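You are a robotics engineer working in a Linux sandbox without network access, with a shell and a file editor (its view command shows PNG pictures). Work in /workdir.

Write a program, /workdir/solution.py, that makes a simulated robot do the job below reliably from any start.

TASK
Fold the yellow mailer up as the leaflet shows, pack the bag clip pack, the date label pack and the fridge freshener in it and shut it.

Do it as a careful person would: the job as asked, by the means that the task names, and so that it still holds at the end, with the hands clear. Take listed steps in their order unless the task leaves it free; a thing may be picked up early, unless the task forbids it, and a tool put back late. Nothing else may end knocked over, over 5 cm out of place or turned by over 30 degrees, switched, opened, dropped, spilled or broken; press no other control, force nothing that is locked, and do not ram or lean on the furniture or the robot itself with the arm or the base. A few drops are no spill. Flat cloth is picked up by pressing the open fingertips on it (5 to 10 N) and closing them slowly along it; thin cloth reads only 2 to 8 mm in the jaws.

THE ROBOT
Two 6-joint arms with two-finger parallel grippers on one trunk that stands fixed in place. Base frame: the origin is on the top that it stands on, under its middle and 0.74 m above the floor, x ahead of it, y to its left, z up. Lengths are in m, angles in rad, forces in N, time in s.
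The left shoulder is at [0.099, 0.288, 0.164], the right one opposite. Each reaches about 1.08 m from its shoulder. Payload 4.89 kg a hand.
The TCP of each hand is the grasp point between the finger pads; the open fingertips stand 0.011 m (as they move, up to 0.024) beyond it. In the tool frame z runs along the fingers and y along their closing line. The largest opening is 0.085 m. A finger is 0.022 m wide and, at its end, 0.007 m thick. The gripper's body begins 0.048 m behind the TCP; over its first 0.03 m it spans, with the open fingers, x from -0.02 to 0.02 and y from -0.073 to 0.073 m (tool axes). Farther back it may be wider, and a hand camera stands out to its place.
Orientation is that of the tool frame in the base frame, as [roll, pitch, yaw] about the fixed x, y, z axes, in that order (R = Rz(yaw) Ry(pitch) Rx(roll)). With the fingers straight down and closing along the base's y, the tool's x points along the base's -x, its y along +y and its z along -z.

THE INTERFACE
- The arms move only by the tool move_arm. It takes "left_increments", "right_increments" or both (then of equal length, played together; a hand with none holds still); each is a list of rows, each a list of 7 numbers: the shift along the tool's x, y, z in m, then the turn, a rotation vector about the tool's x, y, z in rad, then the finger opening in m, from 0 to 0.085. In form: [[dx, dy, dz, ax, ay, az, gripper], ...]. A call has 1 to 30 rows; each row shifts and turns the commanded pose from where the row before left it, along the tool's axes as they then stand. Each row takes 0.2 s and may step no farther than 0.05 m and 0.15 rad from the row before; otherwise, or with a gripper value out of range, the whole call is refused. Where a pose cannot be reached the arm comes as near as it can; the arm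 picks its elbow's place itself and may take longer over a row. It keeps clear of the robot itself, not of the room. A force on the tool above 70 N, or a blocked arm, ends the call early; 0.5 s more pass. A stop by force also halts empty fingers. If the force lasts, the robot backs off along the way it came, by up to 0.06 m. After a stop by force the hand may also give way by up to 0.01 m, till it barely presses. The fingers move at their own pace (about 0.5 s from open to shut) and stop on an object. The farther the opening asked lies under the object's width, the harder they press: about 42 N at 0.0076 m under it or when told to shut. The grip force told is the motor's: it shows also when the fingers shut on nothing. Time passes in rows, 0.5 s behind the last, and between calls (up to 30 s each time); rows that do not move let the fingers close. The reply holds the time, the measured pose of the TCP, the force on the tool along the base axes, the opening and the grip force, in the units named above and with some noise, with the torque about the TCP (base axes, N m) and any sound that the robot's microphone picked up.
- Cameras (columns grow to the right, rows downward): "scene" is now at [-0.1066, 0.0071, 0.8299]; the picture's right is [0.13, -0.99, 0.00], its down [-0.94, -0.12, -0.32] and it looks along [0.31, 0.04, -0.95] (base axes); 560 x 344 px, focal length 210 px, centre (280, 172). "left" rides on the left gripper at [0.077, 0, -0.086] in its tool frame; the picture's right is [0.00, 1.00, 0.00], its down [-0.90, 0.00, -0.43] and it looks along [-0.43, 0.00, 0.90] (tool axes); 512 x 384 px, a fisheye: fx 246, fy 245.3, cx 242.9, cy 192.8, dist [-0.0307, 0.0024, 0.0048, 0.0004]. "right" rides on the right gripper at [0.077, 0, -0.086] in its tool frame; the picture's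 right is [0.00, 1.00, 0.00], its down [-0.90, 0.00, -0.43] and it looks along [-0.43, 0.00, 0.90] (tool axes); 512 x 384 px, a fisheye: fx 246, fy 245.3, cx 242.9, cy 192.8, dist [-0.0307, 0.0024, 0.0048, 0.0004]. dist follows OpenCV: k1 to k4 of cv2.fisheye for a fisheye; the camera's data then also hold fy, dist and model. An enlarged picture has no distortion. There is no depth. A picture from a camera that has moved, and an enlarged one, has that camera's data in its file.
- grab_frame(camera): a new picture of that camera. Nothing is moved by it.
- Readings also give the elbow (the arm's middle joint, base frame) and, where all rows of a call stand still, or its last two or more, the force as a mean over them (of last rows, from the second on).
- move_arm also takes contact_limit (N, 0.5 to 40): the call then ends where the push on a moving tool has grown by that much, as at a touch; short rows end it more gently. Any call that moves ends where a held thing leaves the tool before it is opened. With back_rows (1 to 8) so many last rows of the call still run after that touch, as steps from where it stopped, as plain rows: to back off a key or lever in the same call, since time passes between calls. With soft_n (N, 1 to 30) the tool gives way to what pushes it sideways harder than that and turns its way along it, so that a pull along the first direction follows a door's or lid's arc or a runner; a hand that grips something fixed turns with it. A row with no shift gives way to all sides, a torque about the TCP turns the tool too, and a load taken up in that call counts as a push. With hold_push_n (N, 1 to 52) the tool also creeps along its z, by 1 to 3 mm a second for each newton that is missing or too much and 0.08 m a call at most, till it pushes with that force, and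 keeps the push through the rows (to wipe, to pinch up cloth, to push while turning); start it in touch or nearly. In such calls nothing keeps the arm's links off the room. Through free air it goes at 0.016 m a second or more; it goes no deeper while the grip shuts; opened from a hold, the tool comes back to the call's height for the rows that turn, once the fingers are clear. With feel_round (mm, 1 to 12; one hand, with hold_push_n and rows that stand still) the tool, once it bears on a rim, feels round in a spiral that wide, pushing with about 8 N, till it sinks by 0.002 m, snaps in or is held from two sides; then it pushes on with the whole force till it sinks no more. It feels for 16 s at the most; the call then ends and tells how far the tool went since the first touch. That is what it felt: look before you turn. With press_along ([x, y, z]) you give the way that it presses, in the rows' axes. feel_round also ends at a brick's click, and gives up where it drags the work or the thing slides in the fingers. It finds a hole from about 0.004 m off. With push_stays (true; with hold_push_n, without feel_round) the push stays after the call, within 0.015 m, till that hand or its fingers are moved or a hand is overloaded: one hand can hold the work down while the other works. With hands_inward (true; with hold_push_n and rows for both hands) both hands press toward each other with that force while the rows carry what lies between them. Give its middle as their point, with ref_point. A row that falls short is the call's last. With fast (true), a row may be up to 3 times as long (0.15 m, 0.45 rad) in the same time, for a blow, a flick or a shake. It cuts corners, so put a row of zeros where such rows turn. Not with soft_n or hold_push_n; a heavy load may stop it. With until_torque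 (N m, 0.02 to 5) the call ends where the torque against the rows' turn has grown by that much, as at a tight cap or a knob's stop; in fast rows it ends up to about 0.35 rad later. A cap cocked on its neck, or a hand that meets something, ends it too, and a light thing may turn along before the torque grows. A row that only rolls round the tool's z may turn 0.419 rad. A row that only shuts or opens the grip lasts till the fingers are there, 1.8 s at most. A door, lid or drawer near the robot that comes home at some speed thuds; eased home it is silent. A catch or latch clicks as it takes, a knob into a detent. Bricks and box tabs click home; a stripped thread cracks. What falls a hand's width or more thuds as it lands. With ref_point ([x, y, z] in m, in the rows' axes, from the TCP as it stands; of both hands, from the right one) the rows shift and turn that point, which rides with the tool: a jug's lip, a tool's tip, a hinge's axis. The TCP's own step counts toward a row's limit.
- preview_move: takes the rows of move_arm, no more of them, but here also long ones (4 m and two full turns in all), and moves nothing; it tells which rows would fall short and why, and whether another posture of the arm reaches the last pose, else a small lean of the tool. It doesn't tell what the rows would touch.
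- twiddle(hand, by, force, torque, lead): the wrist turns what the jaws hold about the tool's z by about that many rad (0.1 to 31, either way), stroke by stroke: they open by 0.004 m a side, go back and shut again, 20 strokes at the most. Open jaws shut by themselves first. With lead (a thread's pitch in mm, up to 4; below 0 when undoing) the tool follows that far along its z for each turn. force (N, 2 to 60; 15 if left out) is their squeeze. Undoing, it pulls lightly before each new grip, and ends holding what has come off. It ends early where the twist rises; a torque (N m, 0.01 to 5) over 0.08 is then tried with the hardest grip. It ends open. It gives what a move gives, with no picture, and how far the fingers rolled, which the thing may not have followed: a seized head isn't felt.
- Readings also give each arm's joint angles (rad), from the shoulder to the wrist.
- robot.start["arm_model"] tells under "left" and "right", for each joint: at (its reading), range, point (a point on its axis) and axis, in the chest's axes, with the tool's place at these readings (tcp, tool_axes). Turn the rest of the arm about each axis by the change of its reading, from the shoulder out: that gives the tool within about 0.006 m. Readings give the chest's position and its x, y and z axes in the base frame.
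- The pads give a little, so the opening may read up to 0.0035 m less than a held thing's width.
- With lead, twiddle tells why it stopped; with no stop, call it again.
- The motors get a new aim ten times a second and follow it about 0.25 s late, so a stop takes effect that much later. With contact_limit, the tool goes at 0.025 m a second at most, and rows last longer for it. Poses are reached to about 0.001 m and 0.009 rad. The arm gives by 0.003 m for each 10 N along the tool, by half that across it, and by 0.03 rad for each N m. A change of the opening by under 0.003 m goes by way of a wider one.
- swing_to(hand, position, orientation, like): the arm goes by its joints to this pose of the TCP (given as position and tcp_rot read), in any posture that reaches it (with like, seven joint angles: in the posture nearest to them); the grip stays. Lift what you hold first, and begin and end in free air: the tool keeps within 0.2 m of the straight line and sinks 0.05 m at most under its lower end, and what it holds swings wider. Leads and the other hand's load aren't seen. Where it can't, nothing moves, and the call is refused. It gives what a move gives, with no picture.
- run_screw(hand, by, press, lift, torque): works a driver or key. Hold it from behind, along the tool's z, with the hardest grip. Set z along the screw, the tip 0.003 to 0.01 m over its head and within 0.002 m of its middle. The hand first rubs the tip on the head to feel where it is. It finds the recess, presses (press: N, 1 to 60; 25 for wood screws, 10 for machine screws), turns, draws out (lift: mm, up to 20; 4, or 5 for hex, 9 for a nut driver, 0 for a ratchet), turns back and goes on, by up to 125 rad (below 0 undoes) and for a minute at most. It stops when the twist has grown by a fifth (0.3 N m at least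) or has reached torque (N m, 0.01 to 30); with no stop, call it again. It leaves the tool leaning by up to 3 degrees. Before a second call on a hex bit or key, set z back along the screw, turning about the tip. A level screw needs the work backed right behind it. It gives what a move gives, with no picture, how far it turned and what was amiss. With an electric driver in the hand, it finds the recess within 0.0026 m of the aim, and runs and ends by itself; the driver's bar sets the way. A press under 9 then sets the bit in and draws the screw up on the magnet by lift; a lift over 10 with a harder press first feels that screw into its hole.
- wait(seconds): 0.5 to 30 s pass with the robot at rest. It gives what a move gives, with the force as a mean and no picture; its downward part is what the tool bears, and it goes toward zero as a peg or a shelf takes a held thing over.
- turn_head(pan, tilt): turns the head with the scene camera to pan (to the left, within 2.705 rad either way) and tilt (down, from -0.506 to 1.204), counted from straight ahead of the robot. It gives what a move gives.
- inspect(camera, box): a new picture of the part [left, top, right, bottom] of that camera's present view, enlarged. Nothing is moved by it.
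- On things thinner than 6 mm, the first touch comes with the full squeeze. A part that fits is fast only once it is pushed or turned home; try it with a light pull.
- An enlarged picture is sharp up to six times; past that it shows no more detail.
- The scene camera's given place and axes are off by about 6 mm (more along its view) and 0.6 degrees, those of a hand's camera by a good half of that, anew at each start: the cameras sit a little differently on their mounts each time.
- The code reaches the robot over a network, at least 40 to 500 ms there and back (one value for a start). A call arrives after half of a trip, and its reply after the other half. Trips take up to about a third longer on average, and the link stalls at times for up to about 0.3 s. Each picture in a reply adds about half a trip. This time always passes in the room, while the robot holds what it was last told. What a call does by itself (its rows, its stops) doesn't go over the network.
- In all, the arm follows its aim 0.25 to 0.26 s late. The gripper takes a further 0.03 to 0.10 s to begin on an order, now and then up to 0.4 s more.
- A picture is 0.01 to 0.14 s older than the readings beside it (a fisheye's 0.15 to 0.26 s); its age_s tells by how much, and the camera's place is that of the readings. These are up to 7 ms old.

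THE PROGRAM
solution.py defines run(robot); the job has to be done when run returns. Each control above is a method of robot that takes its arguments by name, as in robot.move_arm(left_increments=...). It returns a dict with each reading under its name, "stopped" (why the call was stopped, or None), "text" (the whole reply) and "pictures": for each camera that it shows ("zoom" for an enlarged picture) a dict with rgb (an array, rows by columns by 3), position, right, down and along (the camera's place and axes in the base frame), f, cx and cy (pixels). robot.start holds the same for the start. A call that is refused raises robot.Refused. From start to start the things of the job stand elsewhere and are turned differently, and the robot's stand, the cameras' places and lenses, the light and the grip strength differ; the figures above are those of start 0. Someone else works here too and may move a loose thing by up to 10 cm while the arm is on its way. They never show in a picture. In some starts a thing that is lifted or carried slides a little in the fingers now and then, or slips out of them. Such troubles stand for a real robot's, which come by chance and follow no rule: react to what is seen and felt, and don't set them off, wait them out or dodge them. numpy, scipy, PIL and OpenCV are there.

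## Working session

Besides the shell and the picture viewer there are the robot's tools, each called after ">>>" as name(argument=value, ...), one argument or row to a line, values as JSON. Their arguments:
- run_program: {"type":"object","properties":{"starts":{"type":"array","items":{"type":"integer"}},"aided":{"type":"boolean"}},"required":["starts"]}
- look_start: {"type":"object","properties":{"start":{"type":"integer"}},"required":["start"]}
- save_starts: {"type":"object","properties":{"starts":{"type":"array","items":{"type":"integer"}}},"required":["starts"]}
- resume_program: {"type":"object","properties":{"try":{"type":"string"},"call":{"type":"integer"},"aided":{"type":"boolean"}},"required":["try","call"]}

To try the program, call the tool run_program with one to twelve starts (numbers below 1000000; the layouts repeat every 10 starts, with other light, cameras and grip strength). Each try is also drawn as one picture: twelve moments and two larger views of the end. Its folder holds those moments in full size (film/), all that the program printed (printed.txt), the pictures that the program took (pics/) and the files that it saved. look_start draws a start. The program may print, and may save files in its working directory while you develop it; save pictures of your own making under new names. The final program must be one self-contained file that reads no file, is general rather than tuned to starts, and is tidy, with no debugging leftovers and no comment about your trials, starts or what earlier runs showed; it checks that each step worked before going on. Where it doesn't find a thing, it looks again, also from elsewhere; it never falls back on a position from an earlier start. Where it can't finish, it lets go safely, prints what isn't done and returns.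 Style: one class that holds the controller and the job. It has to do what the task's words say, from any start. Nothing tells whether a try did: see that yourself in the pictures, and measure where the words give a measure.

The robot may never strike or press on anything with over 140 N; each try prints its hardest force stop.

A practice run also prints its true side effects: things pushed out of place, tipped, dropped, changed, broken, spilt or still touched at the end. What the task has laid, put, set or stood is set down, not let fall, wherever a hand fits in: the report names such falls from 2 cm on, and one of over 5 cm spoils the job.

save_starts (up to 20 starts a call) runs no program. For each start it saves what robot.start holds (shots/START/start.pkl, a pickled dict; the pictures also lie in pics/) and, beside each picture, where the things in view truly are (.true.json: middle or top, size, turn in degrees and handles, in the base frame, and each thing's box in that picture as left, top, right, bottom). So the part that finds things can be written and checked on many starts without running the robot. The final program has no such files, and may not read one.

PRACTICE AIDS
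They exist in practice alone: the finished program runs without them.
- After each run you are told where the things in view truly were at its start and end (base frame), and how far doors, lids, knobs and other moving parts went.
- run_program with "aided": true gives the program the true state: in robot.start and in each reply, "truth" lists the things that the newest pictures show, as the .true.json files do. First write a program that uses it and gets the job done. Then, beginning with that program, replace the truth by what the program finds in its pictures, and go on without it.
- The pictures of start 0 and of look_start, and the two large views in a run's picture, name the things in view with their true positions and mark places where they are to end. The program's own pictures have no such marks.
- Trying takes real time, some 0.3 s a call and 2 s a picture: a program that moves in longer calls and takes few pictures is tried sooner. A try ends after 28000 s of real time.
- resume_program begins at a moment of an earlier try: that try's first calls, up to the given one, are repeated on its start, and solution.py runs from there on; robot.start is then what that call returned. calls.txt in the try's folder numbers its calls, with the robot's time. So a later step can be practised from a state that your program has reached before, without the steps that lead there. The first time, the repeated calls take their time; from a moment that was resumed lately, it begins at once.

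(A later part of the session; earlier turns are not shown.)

```bash
cd /workdir && cat src/20_packs.py
```

```text
    # ---- Taking up and setting down a pack ----

    @staticmethod
    def grasp_pose(name, place, style, base=0.0):
        """The hand round a pack that lies at this place and height. style: camera's end, lean along and across."""
        end, along, across = style
        tool = turn(UP, place[2]) @ turn(X, across) @ leaning(X, along, end * X)
        width = PACKS[name][1]
        low = 0.003 + PAD[0] * abs(np.sin(np.radians(along))) + width / 2 * abs(np.sin(np.radians(across)))
        return np.array([place[0], place[1], base + low]) + tips_short(width) * tool[:, 2], tool, width + 0.022

    @staticmethod
    def backed(pose, distance):
        return pose[0] - distance * pose[1][:, 2], pose[1], pose[2]

    def rest_poses(self, hand):
        """Where a hand can wait; the first is the usual one."""
        side = 1 if hand == "left" else -1
        spots = ((0.36, 0.40, 0.38), (0.20, 0.78, 0.45), (-0.05, 0.80, 0.45), (0.35, 0.05, 0.42), (0.10, 0.10, 0.42))
        return [(np.array([x, side * y, z]), axes(-UP, unit((0.06 - x, side * (0.42 - y), 0))), self.opening[hand])
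                for x, y, z in spots]

    def room_at(self, hand, poses):
        """The room on these poses with the other hand waiting at the best place, and that place."""
        best = (-1.0, None)
        for wait in self.rest_poses(OTHER[hand]):
            room = self.room_for(hand, poses, self.arm(OTHER[hand], wait))
            if room > best[0]:
                best = (room, wait)
            if room > 0.012:
                break
        return best

    def grasp_room(self, hand, name, place, style):
        pose = self.grasp_pose(name, place, style)
        others = [pack_points(*pack) for pack in self.packs.items() if pack[0] != name]
        room, wait = self.room_at(hand, [pose, self.backed(pose, 0.06)])
        if others and room > -1:
            room = min(room, point_gap(self.arm(hand, pose), np.concatenate(others)))
        return room, wait

    def holds(self, hand, name):
        return abs(self.reply[hand + "_gripper_width"] + 0.001 - PACKS[name][1]) < 0.005

    def take(self, hand, name, style):
        """Pick a pack up from the table. Returns whether the hand has it."""
        place = self.packs[name]
        self.make_way(hand, self.grasp_room(hand, name, place, style)[1])
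        self.travel(hand, self.backed(self.grasp_pose(name, place, style), 0.06))
        if not self.look_at_pack(hand, name) or np.abs((self.packs[name] - place) / (0.02, 0.02, 20)).max() > 1:
            return False
        pose = self.grasp_pose(name, self.packs[name], style)
        self.go(hand, self.backed(pose, 0.035), self.backed(pose, 0.024), step=0.02)
        if self.move({hand: [pose]}, contact_limit=8) and self.measured(hand)[0][2] > pose[0][2] + 0.005:
            self.go(hand, self.backed(pose, 0.06))
            return False
        self.go(hand, self.shifted(hand, 0, PACKS[name][1] - 0.008))
        if self.holds(hand, name):
            self.carried = hand
            self.move({hand: [self.shifted(hand, 0.045 * UP)]}, step=0.015)
        if self.holds(hand, name):
            del self.packs[name]
            return True
        self.carried = None
        self.go(hand, self.shifted(hand, 0, pose[2]))
        self.go(hand, self.backed(pose, 0.06))
        return False

    def set_down(self, hand, name, pose, spread=0.022, rise=0.06):
        """Lower the pack in the hand till it lies at this pose, let go and draw back."""
        tip, tool, squeeze = pose[0], pose[1], self.opening[hand]
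        self.move({hand: [(tip + 0.010 * UP, tool, squeeze)] * 2}, step=0.012)
        if self.holds(hand, name):
            self.move({hand: [(tip - 0.008 * UP, tool, squeeze)]}, step=0.003, contact_limit=4)
        done = self.holds(hand, name) and abs(self.measured(hand)[0][2] - tip[2]) < 0.0075
        self.carried = None
        self.go(hand, self.shifted(hand, 0, PACKS[name][1] + spread))
        self.go(hand, self.backed(self.shifted(hand, 0), rise), step=0.02)
        return done

    def grasps(self, name, place, leans=(0,), least=0.008):
        """Each (hand, style) that can take a pack at this place, the roomiest and most upright first."""
        if nearest(pack_points(name, place), BASES) < 0.145:
            return []
        found = []
        for hand in HANDS:
            for style in [(end, along, 0) for end in (1, -1) for along in leans]:
                room = self.grasp_room(hand, name, place, style)[0]
                if room > least:
                    found.append((min(room, 0.025) - 0.0003 * abs(style[1]) + 0.005 * (place[1] > 0) * (hand == "left"), hand, style))
        return [grasp[1:] for grasp in sorted(found, reverse=True)]

    def free_spots(self, name):
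        """Spots on the table that are clear of the other packs and the fixed things, the nearest first."""
        near, far, right, left = self.table
        taken = np.concatenate([pack_points(*pack) for pack in self.packs.items() if pack[0] != name] + [self.room])
        spots = [np.array([x, y, 0]) for x in np.arange(near + 0.06, far - 0.06, 0.025) for y in np.arange(right + 0.08, left - 0.08, 0.025)]
        spots = [spot for spot in spots if nearest(spot[None], taken) > 0.10 and np.hypot(*spot[:2]) > 0.115
                 and nearest(spot[None], BASES) > 0.19]
        return sorted(spots, key=lambda spot: np.linalg.norm(spot[:2] - self.packs[name][:2]))

    def parking(self, name, keep_free):
        """A hand, a grasp and a place for putting a pack aside, or None."""
        spots = [spot for spot in self.free_spots(name) if nearest(spot[None], keep_free) > 0.08]
        spots.sort(key=lambda spot: abs(spot[1]) + 0.5 * abs(spot[0] - 0.1) + 0.3 * np.linalg.norm(spot[:2] - self.packs[name][:2]))
        for hand, style in self.grasps(name, self.packs[name], (0, 15, -15, 30, -30)):
            waiting = self.arm(OTHER[hand], self.grasp_room(hand, name, self.packs[name], style)[1])
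            for spot in spots:
                for goal in [spot + (0, 0, angle) for angle in range(0, 360, 45)]:
                    if all(self.room_for(hand, [self.grasp_pose(name, goal, way, height)], waiting) > 0.015
                           for way in (style, (style[0], 0, 0)) for height in (0, 0.05)):
                        return hand, style, goal
        return None

    def drag_pack(self, name, keep_free):
        """With a fingertip on it, slide a pack that no hand gets round to a spot where one does."""
        place, height = self.packs[name], PACKS[name][2]
        points = pack_points(name, place)
        lying = np.concatenate([pack_points(*pack) for pack in self.packs.items() if pack[0] != name]
                               + [self.obstacles(lowest=0.0, packs=False)])

        def cost(spot):
            way = np.concatenate([points + (spot - place) * (share, share, 0) for share in np.linspace(0.15, 1, 10)])
            blocked = nearest(way, lying) < 0.009 or nearest(way, BASES) < min(0.1, nearest(points, BASES)) or nearest(way, MAST[0][:1]) < 0.06
            return np.linalg.norm((spot - place)[:2]) + blocked + 0.15 * (nearest(way[-len(points):], keep_free) < 0.03)

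        for spot in sorted(self.free_spots(name)[:120], key=cost):
            goal = np.array([spot[0], spot[1], place[2]])
            if np.linalg.norm((goal - place)[:2]) < 0.03 or not self.grasps(name, goal, least=0.015):
                continue
            for lean in (8, 22, 40):
                options = []
                for hand in HANDS:
                    for toward in range(0, 360, 45):
                        for camera in (toward + 90, toward - 90, toward + 180):
                            tool = leaning(heading(toward), lean, heading(camera))
                            top = height + sum(half * abs(tool[2, i]) for i, half in enumerate(PAD))
                            poses = [(np.array([at[0], at[1], top + rise]), tool, 0.0) for at, rise in ((place, 0.04), (place, 0), (goal, 0), (goal, 0.04))]
                            options.append((*self.room_at(hand, poses), hand, poses))
                room, wait, hand, poses = max(options, key=lambda option: option[0])
                if room > 0.012:
                    self.make_way(hand, wait)
                    self.travel(hand, poses[0])
                    if self.look_at_pack(hand, name) and np.linalg.norm((self.packs[name] - place)[:2]) < 0.02:
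                        self.press(hand, (poses[1][0] + (self.packs[name] - place) * (1, 1, 0), *poses[1][1:]), 9)
                        self.move({hand: [self.shifted(hand, (goal - self.packs[name]) * (1, 1, 0))] * 2}, step=0.012)
                        self.release(hand, 0.05)
                        self.packs[name] = goal
                        if self.look_at_pack(hand, name):
                            return
                    self.find_packs()
                    return
        raise Failed(f"no hand can get at the {name}")

    def put_aside(self, keep_free):
        """Move the packs that lie where the blank has to go."""
        for _ in range(10):
            in_the_way = [name for name, place in self.packs.items() if nearest(pack_points(name, place), keep_free) < 0.015]
            if not in_the_way:
                return
            plans = [(name, self.parking(name, keep_free)) for name in in_the_way]
            name, plan = min(plans, key=lambda each: each[1] is None)
            if plan is None:
                self.drag_pack(name, keep_free)
                continue
            hand, style, goal = plan
            if self.take(hand, name, style):
                pose = self.grasp_pose(name, goal, style)
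                if self.carry(hand, name, pose[0] + 0.045 * UP, pose[1]) and self.set_down(hand, name, pose):
                    self.packs[name] = goal
                    continue
            self.find_packs()
        raise Failed("the packs could not be put out of the blank's way")

    def carry(self, hand, name, tip, tool):
        """Take the pack in the hand to a pose. Returns whether the hand still has it."""
        try:
            self.travel(hand, (tip, tool, self.opening[hand]))
        except Failed:
            if self.holds(hand, name):
                raise
        if not self.holds(hand, name):
            self.carried = None
        return bool(self.carried)

    # ---- Sliding the flat blank ----

    def blank_route(self):
        """A way for the blank to the place for its first folds that keeps clear of the fixed things."""
        ways = []
        for laps in (-360, 0, 360):
            goal = FOR_WALLS + (0, 0, laps)
            for middle in (None, (0.21, 0.06), (0.21, -0.02), (0.21, 0.12)):
                between = [] if middle is None else [np.array([*middle, self.place[2]]), np.array([*middle, goal[2]])]
                route = route_between(self.place, *between, goal)
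                swept = np.concatenate([placed(FLAT_POINTS, place) for place in route[1::2]])
                low = self.room[self.room[:, 2] < 0.03]
                cost = len(route) + 3000 * max(0, 0.03 - nearest(low, swept) if len(low) else 0)
                cost += 15 * sum(nearest(pack_points(*pack), swept) < 0.015 for pack in self.packs.items())
                ways.append((cost, route))
        return min(ways, key=lambda way: way[0])[1]

    def stroke(self, route):
        """The poses of both hands, far apart on the blank, that take it as far as possible along its route."""
        near, far = self.table[:2]
        spots = [np.array([side * x, y, 0]) for side in (1, -1) for x, y in
                 ((0.218, 0), (0.14, 0), (0.124, -0.088), (0.124, 0.088), (0.122, 0.19), (0.06, -0.093), (0.05, 0.272),
                  (0.06, 0.093), (0.06, 0))]
        marks = [*range(0, len(route) - 1, 3), len(route) - 1]
        reaches = {hand: [] for hand in HANDS}
        for hand in HANDS:
            away = self.arm(OTHER[hand], self.rest_poses(OTHER[hand])[2])
            for spot, tool in [(spot, leaning(X, lean, -X)) for spot in spots for lean in (8, 25)]:
                path, arms = [(placed(spot, place) + PAD[0] * abs(tool[2, 0]) * UP, tool, 0.0) for place in route], []
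                for pose in [path[index] for index in marks]:
                    if not near + 0.02 < pose[0][0] < far - 0.02 or self.room_for(hand, [pose], away) < 0.008:
                        break
                    arms.append(self.arm(hand, pose))
                reaches[hand].append((path, arms))
        best = (0, None)
        for (left, left_arms), (right, right_arms) in [(a, b) for a in reaches["left"] for b in reaches["right"]]:
            apart, count = min(0.34, np.linalg.norm(left[0][0] - right[0][0])), 0
            if apart < 0.19 or left[0][0][1] < right[0][0][1] - 0.05:
                continue
            for index, one, two in zip(marks, left_arms, right_arms):
                if (capsule_gaps(one, two) - OTHER_MARGIN).min() < 0.015:
                    break
                count = index + 1
            worth = (count + 3) * apart ** 2 - 0.01 * (left[0][0][2] + right[0][0][2]) / PAD[0]
            if count > 1 and worth > best[0]:
                best = (worth, {"left": left[:count], "right": right[:count]})
        if best[1] is None:
            raise Failed("the hands find no hold on the blank to slide it")
        return best[1]

    def slide_blank(self):
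        """With a fingertip of each hand pressed on it, slide and turn the blank to the place for its first folds."""
        for _ in range(14):
            off = self.place - FOR_WALLS
            if np.hypot(*off[:2]) < 0.008 and abs((off[2] + 180) % 360 - 180) < 3:
                return
            route = self.blank_route()
            self.put_aside(np.concatenate([placed(FLAT_POINTS, place) for place in
                                           (*route[::2], *route_between(FOR_WALLS, FOR_RIGHT, FOR_LEFT)[::3])]))
            paths = self.stroke(route)

            def level(pose, height):
                return pose[0] + height * UP, pose[1], 0.0

            self.approach({hand: level(paths[hand][0], 0.035) for hand in HANDS})
            self.go_both({hand: [level(paths[hand][0], z) for z in (0.015, 0.006, 0.002, -0.001, -0.003)] for hand in HANDS})
            depth = {hand: -0.003 - np.clip((20 - self.force(hand)[2]) / STIFFNESS, -0.002, 0.004) for hand in HANDS}
            self.move({hand: [level(pose, depth[hand]) for pose in paths[hand][:1] + paths[hand] + paths[hand][-1:]] for hand in HANDS})
            self.go_both({hand: [self.shifted(hand, 0.01 * UP), self.shifted(hand, 0.06 * UP)] for hand in HANDS})
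            self.place = route[len(paths["left"]) - 1].copy()
            self.locate()
        raise Failed("the blank could not be slid to where both hands reach it")
```

```bash
cd /workdir && cat src/30_fold.py
```

```text
    # ---- Holding the mailer down ----

    def on_top(self, point, tool, opening=0.0):
        """The tips resting on a level face, round this point of the mailer."""
        rise = PAD[0] * abs(tool[2, 0]) + (PAD[1] + opening / 2) * abs(tool[2, 1])
        return self.at(point + rise * UP + (opening > 0) * tips_short(opening) * tool[:, 2], tool, opening)

    def press(self, hand, pose, newtons=26):
        """From just above it, press the tips on a spot."""
        tip, tool, opening = pose
        depth = min(newtons, 26) / STIFFNESS
        self.go(hand, *[(tip + height * UP, tool, opening) for height in (0.012, 0.004, 0.0, -0.5 * depth, -depth)])
        self.bear_down(hand, newtons)

    def bear_down(self, hand, newtons):
        for _ in range(4):
            missing = newtons - self.force(hand)[2]
            if missing < 0.15 * newtons:
                return
            self.go(hand, self.shifted(hand, -UP * min(0.005, 1.1 * missing / STIFFNESS)))
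        if self.force(hand)[2] < 0.5 * newtons:
            raise Failed(f"the {hand} hand finds nothing to press on")

    def release(self, hand, rise=0.03):
        """Lift the tips off; open ones have been spread by the push and so are told to open a little."""
        opening = self.opening[hand] and min(0.085, self.reply[hand + "_gripper_width"] + 0.005)
        tip, tool = self.measured(hand)
        self.move({hand: [(tip + 0.002 * UP, tool, opening)]})
        self.go(hand, self.shifted(hand, rise * UP))

    def best_path(self, hand, options, other):
        """Of several ways to do a step, given in the mailer's axes, the one with the most room."""
        paths = [[self.at(*pose) for pose in path] for path in options]
        return max(paths, key=lambda path: self.room_for(hand, path[::3] + path[-1:], self.arm(OTHER[hand], other)))

    def hold_and_approach(self, holder, hold, start, newtons=26):
        """Press the mailer down with one hand, with the other one ready to begin. No hold: it is held already."""
        pressing = self.force(holder)[2] > 0.6 * newtons
        if hold is None or pressing and np.linalg.norm((self.measured(holder)[0] - hold[0])[:2]) < 0.012:
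            self.travel(OTHER[holder], start)
            return
        for hand in HANDS:
            if self.force(hand)[2] > 5:
                self.release(hand)
        self.approach({holder: (hold[0] + 0.03 * UP, *hold[1:]), OTHER[holder]: start})
        self.press(holder, hold, newtons)

    def follow(self, hand, path, **options):
        self.go(hand, *[self.at(*pose) for pose in path], **options)

    def persist(self, step, *arguments):
        """Do a step; where it goes wrong, draw back, look again and try anew."""
        for tries_left in (3, 2, 1, 0):
            try:
                return step(*arguments)
            except Failed as trouble:
                if not tries_left:
                    raise
                self.note("RETRY", trouble)
                self.draw_back()
                self.locate()

    def draw_back(self):
        for hand in HANDS:
            if self.force(hand)[2] > 5:
                self.release(hand)
            if self.aim[hand][0][2] < 0.12:
                self.move({hand: [self.backed(self.shifted(hand, 0), 0.12 - self.aim[hand][0][2])]}, step=0.015)

    def lean_on(self, hand, out, newtons, most):
        """Creep inward till the fingers push with this force; an edge has to be met within most."""
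        tip, tool = self.aim[hand]
        for _ in range(4):
            self.go(hand, *[self.shifted(hand, 0)] * 9, hold_push_n=newtons, press_along=(tool.T @ -out).tolist())
            if (tip - self.aim[hand][0]) @ out > most:
                break
            if self.force(hand) @ out > newtons - 2.5:
                return
        raise Failed("the fingers missed the edge of the card")

    def scoop(self, hand, hold, hinge, out, length, top, cameras):
        """Take a flat panel's edge up by the friction of a pad, so that it stays a little off the table."""
        frame = turn(UP, self.place[2])
        angles, outward = np.linspace(0.06 / length, top, int(top * length / 0.9) + 2), frame @ out
        ways = [[pad_on_edge(hinge, out, angle, length, leaning(out, 6, camera)) for angle in angles] for camera in cameras]
        tip, tool, opening = self.best_path(hand, ways, hold)[0]
        self.hold_and_approach(OTHER[hand], hold, (tip + 0.005 * outward + 0.035 * UP, tool, opening), 32)
        self.go(hand, *[(tip + 0.005 * outward + height * UP, tool, opening) for height in (0.012, 0.004, 0.001, -0.001)])
        for _ in range(4):
            if not 1.5 < self.force(hand)[2] < 5 and self.measured(hand)[0][2] > tip[2] - 0.005:
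                self.go(hand, self.shifted(hand, UP * (self.force(hand)[2] - 3.5) / 2500))
        self.lean_on(hand, outward, 12, 0.016)
        off = self.aim[hand][0] - tip
        for low, high in zip(angles, angles[1:]):
            shares = np.linspace(0, 1, 11)[1:] ** 1.5 if low == angles[0] else np.array([0.12, 0.3, 0.55, 0.8, 1.0])
            poses = [self.at(*pad_on_edge(hinge, out, angle, length, frame.T @ tool)) for angle in low + shares * (high - low)]
            self.go(hand, *[(at + off, tool, opening) for at, _, _ in poses])
            if self.force(hand) @ outward < 1.8:
                break
            radial = np.cos(np.radians(high)) * outward + np.sin(np.radians(high)) * UP
            off = off + 0.00015 * (self.force(hand) @ radial - 11) * outward
        self.check("scooped", hand)
        self.go(hand, self.shifted(hand, 0.008 * outward), self.shifted(hand, 0.025 * outward + 0.02 * UP))

    def free_edge(self, panel, point, hinge, out):
        """Angle and distance from a crease to the underside of a free edge, as the card now stands."""
        rotation, shift = panel_frames((0, 0, 0), self.creases)[panel]
        chord = rotation @ point + shift - hinge - CARD / 2 * UP
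        return np.degrees(np.arctan2(chord[2], chord @ out)), np.hypot(chord[2], chord @ out)

    def under_edge(self, hinge, out, angle, length, tool):
        """How far the tips can reach past an edge and still clear the table."""
        room = on_edge(hinge, out, angle, length, tool)[2] - PAD[0] * abs(tool[2, 0]) - 0.002
        if room < 0.003:
            raise Failed("the card lies too flat for a finger to get under it")
        return min(0.022, room / -tool[2, 2])

    # ---- Front and back walls ----

    def work_line(self):
        """Where across the blank the left hand fits in between the mast and its own base."""
        return max(0.026, self.place[1] - 0.123)

    def hold_floor(self):
        return self.on_top(np.array([self.work_line() + 0.004, 0.034, CARD]), leaning(unit(X + Y), 25, unit(X + Y)))

    def scoop_end(self, end):
        """Lift the edge of the front wall (end -1) or of the tuck flap (end 1) off the table."""
        length, top = (WALL, 48) if end < 0 else (FLAP_END - LID, 39)
        self.scoop("left", self.hold_floor(), np.array([self.work_line(), -HALF_Y if end < 0 else LID, 0]), end * Y, length, top, (X, -X))
        self.creases.update({"front": 20} if end < 0 else {"lid": 8})

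    def hold_side(self):
        return self.on_top(np.array([0.205, 0, CARD]), leaning(X, 12, X), 0.062)

    def overhangs(self):
        return self.at(FLAP_END * Y, np.eye(3))[0][0] > self.table[1] + 0.04

    def raise_back(self):
        """Swing back wall, lid and flap up by the flap's edge, without sliding on it, so that the lid stays straight."""
        hinge, outward = np.array([0.055, HALF_Y, 0]), turn(UP, self.place[2]) @ Y
        start, length = self.free_edge("flap", FLAP_END * Y, hinge, Y)

        def tool(angle):
            return leaning(Y, 40 if self.overhangs() else np.interp(angle, (28, 70), (8, 35)), -Y)

        overlap = 0.025 if self.overhangs() else self.under_edge(hinge, Y, start, length, tool(start))
        first = self.at(on_edge(hinge, Y, start, length, tool(start), overlap), tool(start))
        self.hold_and_approach("right", self.hold_side(), self.backed((first[0] + 0.01 * outward, *first[1:]), 0.05))
        self.go("left", *[self.backed((first[0] + 0.01 * outward, *first[1:]), back) for back in (0.008, 0)])
        if self.overhangs():
            self.go("left", first)
        else:
            self.lean_on("left", outward, 5, 0.03)
        off = self.aim["left"][0] - first[0]
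        poses = [self.at(on_edge(hinge, Y, angle, length - 0.0025 * min(1, (angle - start) / 12), tool(angle), overlap), tool(angle))
                 for angle in start + (58 - start) * np.linspace(0, 1, 26)[1:] ** 1.3]
        self.go("left", *[(tip + off, *rest) for tip, *rest in poses])
        self.check("rising", "left")
        radius = length - overlap + 0.003
        self.follow("left", [(on_panel(hinge, Y, angle, radius + 0.00006 * (angle - 60), tool(angle)), tool(angle)) for angle in range(64, 137, 6)])
        self.check("up", "left")
        self.follow("left", [(on_panel(hinge, Y, angle, radius, tool(angle)), tool(angle)) for angle in range(124, 63, -12)] +
                    [(on_panel(hinge, Y, 56, length + 0.03, tool(90)), tool(90))])
        self.creases["back"] = 62

    def fold_back(self):
        hinge, start = np.array([0.08, HALF_Y, 0]), self.creases["back"]
        angles = [start - 10, *np.linspace(start, 124, 8), *OVERFOLD]
        tools = [leaning(Y, np.interp(angle, (70, 140), (46, 30)), Y) for angle in angles]
        poses = [self.at(on_panel(hinge, Y, angle, overfold_radius(angle), tool), tool) for angle, tool in zip(angles, tools)]
        self.hold_and_approach("right", self.hold_side(), self.backed(poses[0], 0.05))
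        self.bear_down("right", 38)
        self.go("left", *poses, step=0.02)
        self.check("over", "left")
        self.go("left", *poses[-4::-2], poses[0], self.backed(poses[0], 0.05), step=0.025)
        self.creases["back"] = 84

    def fold_front(self):
        hinge, tool = np.array([self.work_line(), -HALF_Y, 0]), leaning(-Y, 28, -Y)
        start = self.creases["front"]
        overlap = min(0.014, self.under_edge(hinge, -Y, start, WALL, tool))
        first = on_edge(hinge, -Y, start, WALL, tool, overlap) - 0.012 * Y
        self.hold_and_approach("right", self.hold_floor(), self.at(first + 0.04 * UP, tool))
        self.bear_down("right", 40)
        rising = [(on_edge(hinge, -Y, angle, WALL - 0.002, tool, overlap), tool) for angle in np.arange(start, 60, 8)]
        over = [(on_panel(hinge, -Y, angle, min(overfold_radius(angle), 0.063), tool), tool) for angle in (*range(65, 125, 10), *OVERFOLD)]
        self.follow("left", [(first, tool)] + rising + over, step=0.012)
        self.check("over", "left")
        self.follow("left", over[-4::-2] + over[:1] + [(over[0][0] + 0.06 * UP, tool)], step=0.02)
        self.creases["front"] = 84
```

```bash
cd /workdir && cat src/40_sides.py src/50_lid.py dev/dbg.py dev/t1.py dev/mk.sh
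```

```text
    # ---- Moving the box by one of its walls ----

    def box_room(self, hand, grip, route):
        """The room that an arm has while it leads the box along a route with this grip."""
        here, rooms = self.place, []
        for self.place in route:
            pose = self.at(*grip)
            room = self.room_for(hand, [pose], self.arm(OTHER[hand], self.rest_poses(OTHER[hand])[0]))
            if room > -1:
                room = min(room, point_gap(tuple(part[:9] for part in self.arm(hand, pose)), self.obstacles()))
            rooms.append(room)
        self.place = here
        return min(rooms)

    def squeeze(self, hand, thickness):
        """Shut the fingers, all in one go so that they press with their whole force, on a wall this thick."""
        self.go(hand, self.shifted(hand, 0, 0.0))
        if not -0.0022 < self.reply[hand + "_gripper_width"] - thickness < 0.002:
            raise Failed("the fingers missed the wall")

    def pinch_front(self, hand, grip):
        """Take the front wall between the fingers from above, which stands it upright."""
        tip, tool, _ = self.at(grip[0] - 0.012 * Y, grip[1])
        self.travel(hand, (tip + 0.055 * UP, tool, 0.05))
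        self.go(hand, *[(tip + height * UP, tool, 0.05) for height in (0.04, 0.025, 0.01, 0)], self.at(*grip, 0.035))
        self.squeeze(hand, CARD)
        self.creases["front"] = 82

    def lead(self, hand, grip, goal):
        """Slide the box, held by a wall, to another place."""
        poses = []
        for self.place in route_between(self.place, goal):
            poses.append(self.at(*grip[:2]))
        self.go(hand, *poses, poses[-1])

    def unpinch(self, hand):
        self.go(hand, self.shifted(hand, 0, 0.035))
        self.go(hand, self.shifted(hand, 0.065 * UP), step=0.025)

    def shift_box(self, goal):
        route = route_between(self.place, goal)
        grips = [(hand, (np.array([x, -HALF_Y, 0.045]), axes(-UP, camera)))
                 for hand in HANDS for x in (0.05, -0.05) for camera in (X, -X)]
        hand, grip = max(grips, key=lambda each: self.box_room(*each, route[[0, len(route) // 2, -1]]))
        self.draw_back()
        self.make_way(hand)
        self.pinch_front(hand, grip)
        self.lead(hand, grip, goal)
        self.unpinch(hand)

    # ---- Ears and side walls ----

    def hold_inside(self, x):
        return self.on_top(np.array([x, 0, CARD]), leaning(-Y, 4, -Y), 0.05)

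    def fold_ear(self, side, end, hold):
        hand, wall = HANDS[side > 0], "back" if end > 0 else "front"
        path = [self.at(*pose) for pose in ear_path(side, end, self.creases[wall], 156)]
        self.hold_and_approach(OTHER[hand], hold, self.backed(path[0], 0.04))
        self.go(hand, *path, path[-1], step=0.014)
        self.check("ear", hand)
        self.go(hand, *path[-3:12:-2], path[12], self.backed(path[12], 0.09), step=0.02)
        self.creases[wall + " ear", side] = 78

    def scoop_side(self, side, hold):
        self.scoop(HANDS[side > 0], hold, np.array([side * 0.18, 0, 0]), side * X, SIDE_END - 0.18, 50, (-Y,))
        self.creases["top", side] = self.creases["inner", side] = 10

    def raise_side(self, side, hold):
        """Stand the inner wall up, pinch it, and lift the outer wall by it."""
        hand, out, hinge = HANDS[side > 0], side * X, np.array([side * 0.18, 0, 0])
        start, length = self.free_edge(("inner", side), SIDE_END * out, hinge, out)
        tool, outward = leaning(out, 10, -Y), turn(UP, self.place[2]) @ out
        overlap = min(0.016, self.under_edge(hinge, out, start, length, tool))
        first = self.at(*pad_on_edge(hinge, out, start, length, tool, 0.06, overlap))
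        self.hold_and_approach(OTHER[hand], hold, self.backed((first[0] + 0.008 * outward, *first[1:]), 0.04))
        self.go(hand, *[self.backed((first[0] + 0.008 * outward, *first[1:]), back) for back in (0.008, 0)])
        self.lean_on(hand, outward, 5, 0.025)
        off = self.aim[hand][0] - first[0]
        poses = [self.at(*pad_on_edge(hinge, out, angle, length, tool, 0.06, np.interp(angle, (45, 80), (overlap, 0.03))))
                 for angle in start + (80 - start) * np.linspace(0, 1, 20)[1:] ** 1.3]

        def pinched(angle, lean, opening=0.0):
            a, tool = np.radians(angle), leaning(out, lean, -Y)
            crease = HALF_X * out + (WALL_TOP - HALF_X + 0.003) * (np.cos(a) * out + np.sin(a) * UP) + CARD / 2 * UP
            return self.at(crease - 0.043 * tool[:, 2], tool, opening)

        self.go(hand, *[(tip + off, *rest) for tip, *rest in poses], pinched(0, 10, 0.04), pinched(0, 10, 0.03))
        self.check("standing", hand)
        self.squeeze(hand, CARD)
        self.go(hand, *[pinched(angle, np.interp(angle, (0, 75), (10, -12))) for angle in range(5, 76, 5)], step=0.012)
        self.check("up", hand)
        self.go(hand, pinched(60, 0), pinched(45, 10))
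        self.go(hand, self.shifted(hand, 0, 0.06))
        self.go(hand, self.backed(self.shifted(hand, 0.015 * outward), 0.05))
        self.creases.update({("outer", side): 36, ("top", side): 8, ("inner", side): 24})

    def roll_side(self, side, hold):
        """Stand a side wall up and roll its inner wall over till it nearly meets the ears."""
        hand = HANDS[side > 0]
        path = [self.at(*pose) for pose in roll_path(side, self.creases["outer", side] - 10)]
        self.hold_and_approach(OTHER[hand], hold, self.backed(path[0], 0.05))
        self.go(hand, *path[:-5], step=0.012)
        self.go(hand, *path[-5:], path[-1], step=0.006)
        self.check("rolled", hand)
        self.creases.update({("outer", side): 88, ("top", side): 16, ("inner", side): 108, ("front ear", side): 90, ("back ear", side): 90})

    def hold_back_wall(self, hand):
        """From the side, pinch the back wall and its open ear, which stands the wall upright."""
        out = X if hand == "right" else -X
        tip, tool = 0.091 * out + (0, HALF_Y, 0.028), leaning(out, 55, out)
        wide = self.at(tip + 0.014 * Y, tool, 0.065)
        self.travel(hand, self.backed(wide, 0.085))
        self.go(hand, wide, self.at(tip, tool, 0.04), step=0.02)
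        self.squeeze(hand, CARD)
        self.creases["back"] = 88

    def side_grip(self, side, lean=-3, height=0.03):
        return np.array([side * 0.0995, 0, height]), turn(X, lean) @ axes(-UP, -Y)

    def lock_side(self, side):
        """Pinch the rolled wall flat, then slide down it till the palm presses its top and the tabs click home."""
        hand = HANDS[side > 0]
        tip, tool = self.side_grip(side, 18, 0.036)
        self.go(hand, self.at(tip - side * 0.0135 * X + 0.006 * UP, tool, 0.042), self.at(tip - side * 0.0065 * X, tool, 0.036), step=0.006)
        self.go(hand, self.shifted(hand, 0, 0.0))
        self.go(hand, self.at(tip, tool))
        self.check("shut", hand)
        self.go(hand, self.at(tip, tool, 0.014))
        self.go(hand, self.at(*self.side_grip(side, 18, 0.016), 0.014), step=0.006)
        self.go(hand, self.shifted(hand, 0, 0.0088))
        clicks = self.clicks
        for _ in range(9):
            if self.clicks >= clicks + 2 or self.force(hand)[2] > 42:
                break
            self.go(hand, *[self.shifted(hand, -0.0035 * UP)] * 2)
        self.check("pressed", hand)
        self.note("clicks", self.clicks - clicks)
        self.go(hand, self.shifted(hand, 0.003 * UP), self.shifted(hand, 0.006 * UP, 0.016))
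        self.go(hand, self.at(tip, tool, 0.016), self.at(*self.side_grip(side), 0.016), step=0.008)
        self.squeeze(hand, 0.0098)
        self.creases.update({(panel, side): 90 for panel in ("outer", "top", "inner")})

    def bend_lid_back(self, hand):
        """Bend the lid back a little, out of the way of the hands."""
        hinge, tool = np.array([-0.05, HALF_Y, WALL]), leaning(-Y, 30, -Y)
        path = [self.at(on_panel(hinge, -Y, angle, 0.085, tool), tool) for angle in (55, 70, 85, 100, 115, 130, 140, 140)]
        self.travel(hand, path[0])
        self.go(hand, *path[1:], step=0.02)
        self.check("lid back", hand)
        self.go(hand, *path[-3:1:-1])
        self.creases["lid"] = -15

    def fold_sides(self):
        hold = self.hold_inside(-0.055)
        self.fold_ear(1, 1, hold)
        self.fold_ear(1, -1, None)
        self.scoop_side(1, None)
        self.raise_side(1, None)
        self.roll_side(1, None)
        self.mark("rolled")
        self.release("left", 0.1)
        self.pinch_front("left", (np.array([-0.04, -HALF_Y, 0.045]), axes(-UP, -X)))
        self.unpinch("left")
        self.check("front")
        self.hold_back_wall("left")
        self.mark("b2")
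        self.lock_side(1)
        self.mark("locked")
        self.second_side()

    def second_side(self):
        self.go("left", self.shifted("left", 0, 0.04))
        self.go("left", self.backed(self.shifted("left", 0), 0.085))
        self.locate()
        self.bend_lid_back("left")
        self.make_way("right")
        self.lead("right", self.side_grip(1), FOR_LEFT)
        self.go("right", self.shifted("right", -0.003 * UP))
        self.locate()
        self.mark("at left")
        self.fold_ear(-1, 1, None)
        self.fold_ear(-1, -1, None)
        self.locate()
        self.mark("left ears")
        self.scoop_side(-1, None)
        self.locate()
        self.mark("left scooped")
        self.raise_side(-1, None)
        self.locate()
        self.mark("left raised")
        self.roll_side(-1, None)
        self.lock_side(-1)
        self.mark("left locked")

    # ---- Packing ----

    def pack_in(self, name, height, crosswise):
        """Lay a pack in the middle of the box, on what lies there up to this height."""
        for _ in range(5):
            if name not in self.packs:
                self.find_packs()
            options = self.grasps(name, self.packs[name])
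            if not options:
                self.put_aside(pack_points(name, self.packs[name]))
                continue
            hand, style = options[0]
            if self.take(hand, name, style):
                middle = self.at(0.005 * Y, np.eye(3))[0]
                turns = (-90 * style[0],) if crosswise else (0, 180)
                pose = max((self.grasp_pose(name, (*middle[:2], self.place[2] + angle), style, height) for angle in turns),
                           key=lambda pose: self.room_at(hand, [pose])[0])
                self.make_way(hand, self.room_at(hand, [pose, self.backed(pose, 0.1)])[1])
                if self.carry(hand, name, pose[0] + (0.10 - height) * UP, pose[1]) and self.set_down(hand, name, pose, 0.012, 0.11 - height):
                    return
            self.find_packs()
        raise Failed(f"the {name} could not be laid in the mailer")

    def fill(self):
        height = CARD
        for name, (length, _, thickness) in PACKS.items():
            self.pack_in(name, height, length < 0.09)
            self.check("packed")
            height += thickness

    # ---- Shutting ----

    def hold_rim(self, side):
        tool = leaning(side * X, 20, side * X)
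        return self.at(np.array([side * 0.1045, -0.014, 0.076]) + tips_short(0.05) * tool[:, 2], tool, 0.05)

    def fold_wing(self, side):
        hand = HANDS[side > 0]
        path = [self.at(*pose) for pose in wing_path(side, self.creases, 165)]
        self.hold_and_approach(OTHER[hand], self.hold_rim(-side), self.backed(path[0], 0.05), 18)
        for part in (path[:9], path[9:15], path[15:]):
            self.go(hand, *part, part[-1], step=0.014)
            self.check("wing", hand)
        self.go(hand, *path[-3:11:-2], self.backed(path[12], 0.06), step=0.02)
        self.creases["wing", side] = 85

    def fold_flap(self):
        path = [self.at(*pose) for pose in flap_path(self.creases, X)]
        self.hold_and_approach("right", self.hold_rim(1), self.backed((*path[0][:2], 0.06), 0.06), 18)
        self.go("left", (*path[0][:2], 0.06), (*path[0][:2], 0.04), step=0.02)
        self.squeeze("left", CARD)
        self.go("left", *path[1:], path[-1], step=0.01)
        self.check("flap", "left")
        self.go("left", *path[-2:7:-1])
        self.go("left", self.shifted("left", 0, 0.05))
        self.go("left", self.backed(self.shifted("left", 0), 0.06))
        self.creases["flap"] = 55

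    def shut_lid(self):
        path = [self.at(*pose) for pose in closing_path(self.creases, -X)]
        self.hold_and_approach("right", self.hold_rim(1), self.backed(path[0], 0.04), 18)
        for part in (path[:7], path[7:13], path[13:18], path[18:22], path[22:26], path[26:31], path[31:]):
            self.go("left", *part, part[-1], step=0.01)
            self.check("closing", "left")
        self.go("left", self.shifted("left", -0.004 * UP))
        self.check("pressed", "left")
        self.go("left", self.shifted("left", 0.02 * UP), self.shifted("left", 0.08 * UP), step=0.005)
        self.check("let go", "left")


import os, pickle, copy, sys, time
np.set_printoptions(precision=4, suppress=True, linewidth=200)
LOG = open('log.txt', 'w')
def log(*a): print(*a, file=LOG, flush=True)
START = int(os.path.basename(os.getcwd()).split('start')[-1].split('_')[0]) if 'start' in os.getcwd() else int(os.environ.get('START', 5))
TABLES = {0:(-.33,.39,-.62,.72),1:(-.38,.34,-.58,.77),2:(-.33,.39,-.63,.72),3:(-.33,.39,-.63,.72),4:(-.33,.39,-.63,.72),9:(-.38,.34,-.67,.68),
          5:(-.10,.61,-.72,.62),6:(-.10,.62,-.82,.53),7:(-.14,.58,-.87,.48),8:(-.10,.62,-.82,.53)}
def crease_key(n):
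    w = n.split()[2:]
    s = {'right': 1, 'left': -1}.get(w[0])
    if s is None: return {'front wall': 'front', 'back wall': 'back', 'lid': 'lid', 'tuck flap': 'flap'}.get(' '.join(w))
    return ({'outer wall': 'outer', 'wall top': 'top', 'inner wall': 'inner', 'front ear': 'front ear', 'back ear': 'back ear', 'lid wing': 'wing'}[' '.join(w[1:])], s)
def short(k): return k if isinstance(k, str) else ('R' if k[1] > 0 else 'L') + ''.join(x[0] for x in k[0].split()) + ('' if ' ' in k[0] else k[0][1:3])
class Dev(MailerJob):
    KEEP = 'aim opening place creases packs room table'.split()
    verbose = True
    def __init__(s, robot):
        super().__init__(robot); s.S = {}; s.n = 0
    def truth_room(s):
        sys.path.insert(0, '/workdir/dev'); from room import room_points
        s.room = room_points(START); s.table = TABLES[START % 10]
    def resume(s, run):
        S = pickle.load(open('/workdir/runs/%s/state.pkl' % run, 'rb')); k = min(S, key=lambda t: abs(t - s.reply['clock']))
        log('resumed', k, s.reply['clock']); s.__dict__.update(S[k])
    def save(s):
        s.S[s.reply['clock']] = copy.deepcopy({k: v for k, v in s.__dict__.items() if k not in ('robot', 'reply', 'S', 'n', 'random', 'pictures', 'verbose')})
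        pickle.dump(s.S, open('state.pkl', 'wb'))
    def mark(s, name):
        s.save(); log('#### MARK', name, 'clock', s.reply['clock'])
    def loc(s, p): return turn(UP, -s.place[2]) @ (p - (s.place[0], s.place[1], 0))
    def move(s, paths, step=0.045, goes_on=3, **o):
        if goes_on < 3: log('   (going on)')
        r = super().move(paths, step, goes_on, **o)
        import traceback; caller = [f.name for f in traceback.extract_stack()[::-1] if f.name not in ('move', 'go', 'go_both', 'follow')][0]
        if s.verbose or r:
            for h, poses in paths.items():
                p, R = s.measured(h); M = turn(UP, -s.place[2])
                snd = [l for l in s.reply['text'].split('\n') if not l.startswith(('left', 'right', 'clock', 'chest', 'head', 'truth', 'stops so far', 'stopped'))]
                log('%.1f' % s.reply['clock'], caller, h[0], np.round(s.loc(p) * 1000).astype(int), 'e', np.round(M @ (p - poses[-1][0]) * 1000, 1), 'F', np.round(M @ s.force(h)).astype(int),
                    'w%.1f' % (s.reply[h + '_gripper_width'] * 1000) + ('/%.0fN' % s.reply[h + '_grip_force'] if 1.5 < s.reply[h + '_grip_force'] and s.reply[h + '_gripper_width'] > .0008 else ''), ('H%s' % np.round(M @ s.force(OTHER[h])).astype(int) if len(paths) == 1 and np.linalg.norm(s.force(OTHER[h])) > 2 else ''), (str(r)[15:300 if s.n < 1 else 60] if r else ''), *[x[:120] for x in snd], *([s.reply['text'].split('out of reach')[1][:220]] if r == 'out of reach' else []))
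        s.n += bool(r); s.save()
        return r
    def parking(s, name, free):
        r = super().parking(name, free); log('PARK', name, r); return r
    def drag_pack(s, name, free):
        a = s.packs[name].copy(); super().drag_pack(name, free); log('PARK drag', name, a, s.packs.get(name))
    def stroke(s, route):
        r = super().stroke(route); log('STROKE', s.place, len(r['left']), len(route), [(np.round(s.loc(p[0][0]) * 1000), p[0][1][0, 2].round(1)) for p in r.values()]); return r
    frozen = False
    def take_aim(s, h):
        if not s.frozen: super().take_aim(h)
    def note(s, *a): log('  note', *a)
    def truth(s, *cams):
        T = {}
        for c in cams:
            for t in s.robot.grab_frame(camera=c).get('truth', []): T[t['name']] = t
        return T
    def show(s, T, tag):
        o = []
        for n, t in T.items():
            if 'now' in t and abs(t['now']) > 1.4: o.append('%s=%.0f' % (short(crease_key(n)), t['now']))
            elif n == 'yellow mailer': o.insert(0, 'M%s/%s/t%s' % (np.round(s.loc(np.array(t['centre'])) * 1000), t['yaw'], t['tilt']))
        log('  TRUTH', tag, *o)
    def check(s, tag, *cams):
        T = s.truth(*(cams or ('left', 'right'))); s.show(T, tag); return T
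    def locate(s, *a, **k):
        T = s.truth('left', 'right', 'scene'); s.show(T, 'locate')
        if 'yellow mailer' in T:
            yaws = [np.degrees(np.arctan2(t['axis'][1], t['axis'][0])) for n, t in T.items() if n == 'yellow mailer back wall']
            m = T['yellow mailer']; yaw = m['yaw']
            for n, sg in (('yellow mailer back wall', 1), ('yellow mailer front wall', -1)):
                if n in T and abs(m['tilt']) < 1:
                    a = np.degrees(np.arctan2(sg * T[n]['axis'][1], sg * T[n]['axis'][0]))
                    if abs((a - yaw + 180) % 360 - 180) < 1: yaw = yaw + 0.5 * ((a - yaw + 180) % 360 - 180)
            s.place = np.array([m['centre'][0], m['centre'][1], yaw])
        else: log('  NO MAILER IN VIEW')
        for n, t in T.items():
            if 'now' in t: s.creases[crease_key(n)] = t['now']
        s.save()
    def find_packs(s):
        for n, t in s.truth('left', 'right', 'scene').items():
            if n in PACKS: s.packs[n] = np.array([*t['centre'][:2], t['yaw']])
    def look_at_pack(s, hand, name):
        t = s.truth(hand).get(name)
        if t: s.packs[name] = np.array([*t['centre'][:2], s.packs[name][2] + (t['yaw'] - s.packs[name][2] + 90) % 180 - 90])
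        return True
    def seed(s):
        s.truth_room()
        L = {5: ((.193, -.019, -72.4), (.088, .272, -177), (.251, .233, -133), (.109, -.266, -61))}
        d = pickle.load(open('/workdir/dev/layouts.pkl', 'rb'))[START % 10]
        s.place = np.array(d['yellow mailer']); s.packs = {n: np.array(d[n]) for n in PACKS if n in d}


def run(robot):
    j = Dev(robot)
    try: main(j)
    except Exception as e:
        import traceback; log('FAIL', repr(e), [(f.name, f.lineno) for f in traceback.extract_tb(e.__traceback__)][1:]); print('FAIL', repr(e))


def main(j):
    j.resume('060_start5')
    j.unpinch("right"); j.make_way("left")
    j.lead("left", j.side_grip(-1), FOR_LID)
    j.unpinch("left")
    j.locate(); j.mark("at lid")
    j.fill()
    j.locate(); j.mark("filled")
    j.fold_wing(1)
    j.locate(); j.mark("wing")
    j.fold_wing(-1)
    j.locate(); j.mark("wings")
    j.fold_flap()
    j.locate(); j.mark("flap")
    j.shut_lid()
    j.release("right", .08)
    j.locate(); j.mark("shut")
cd /workdir && cat src/*.py dev/dbg.py dev/t1.py > solution.py && python3 -c "import ast;ast.parse(open('solution.py').read())"
```

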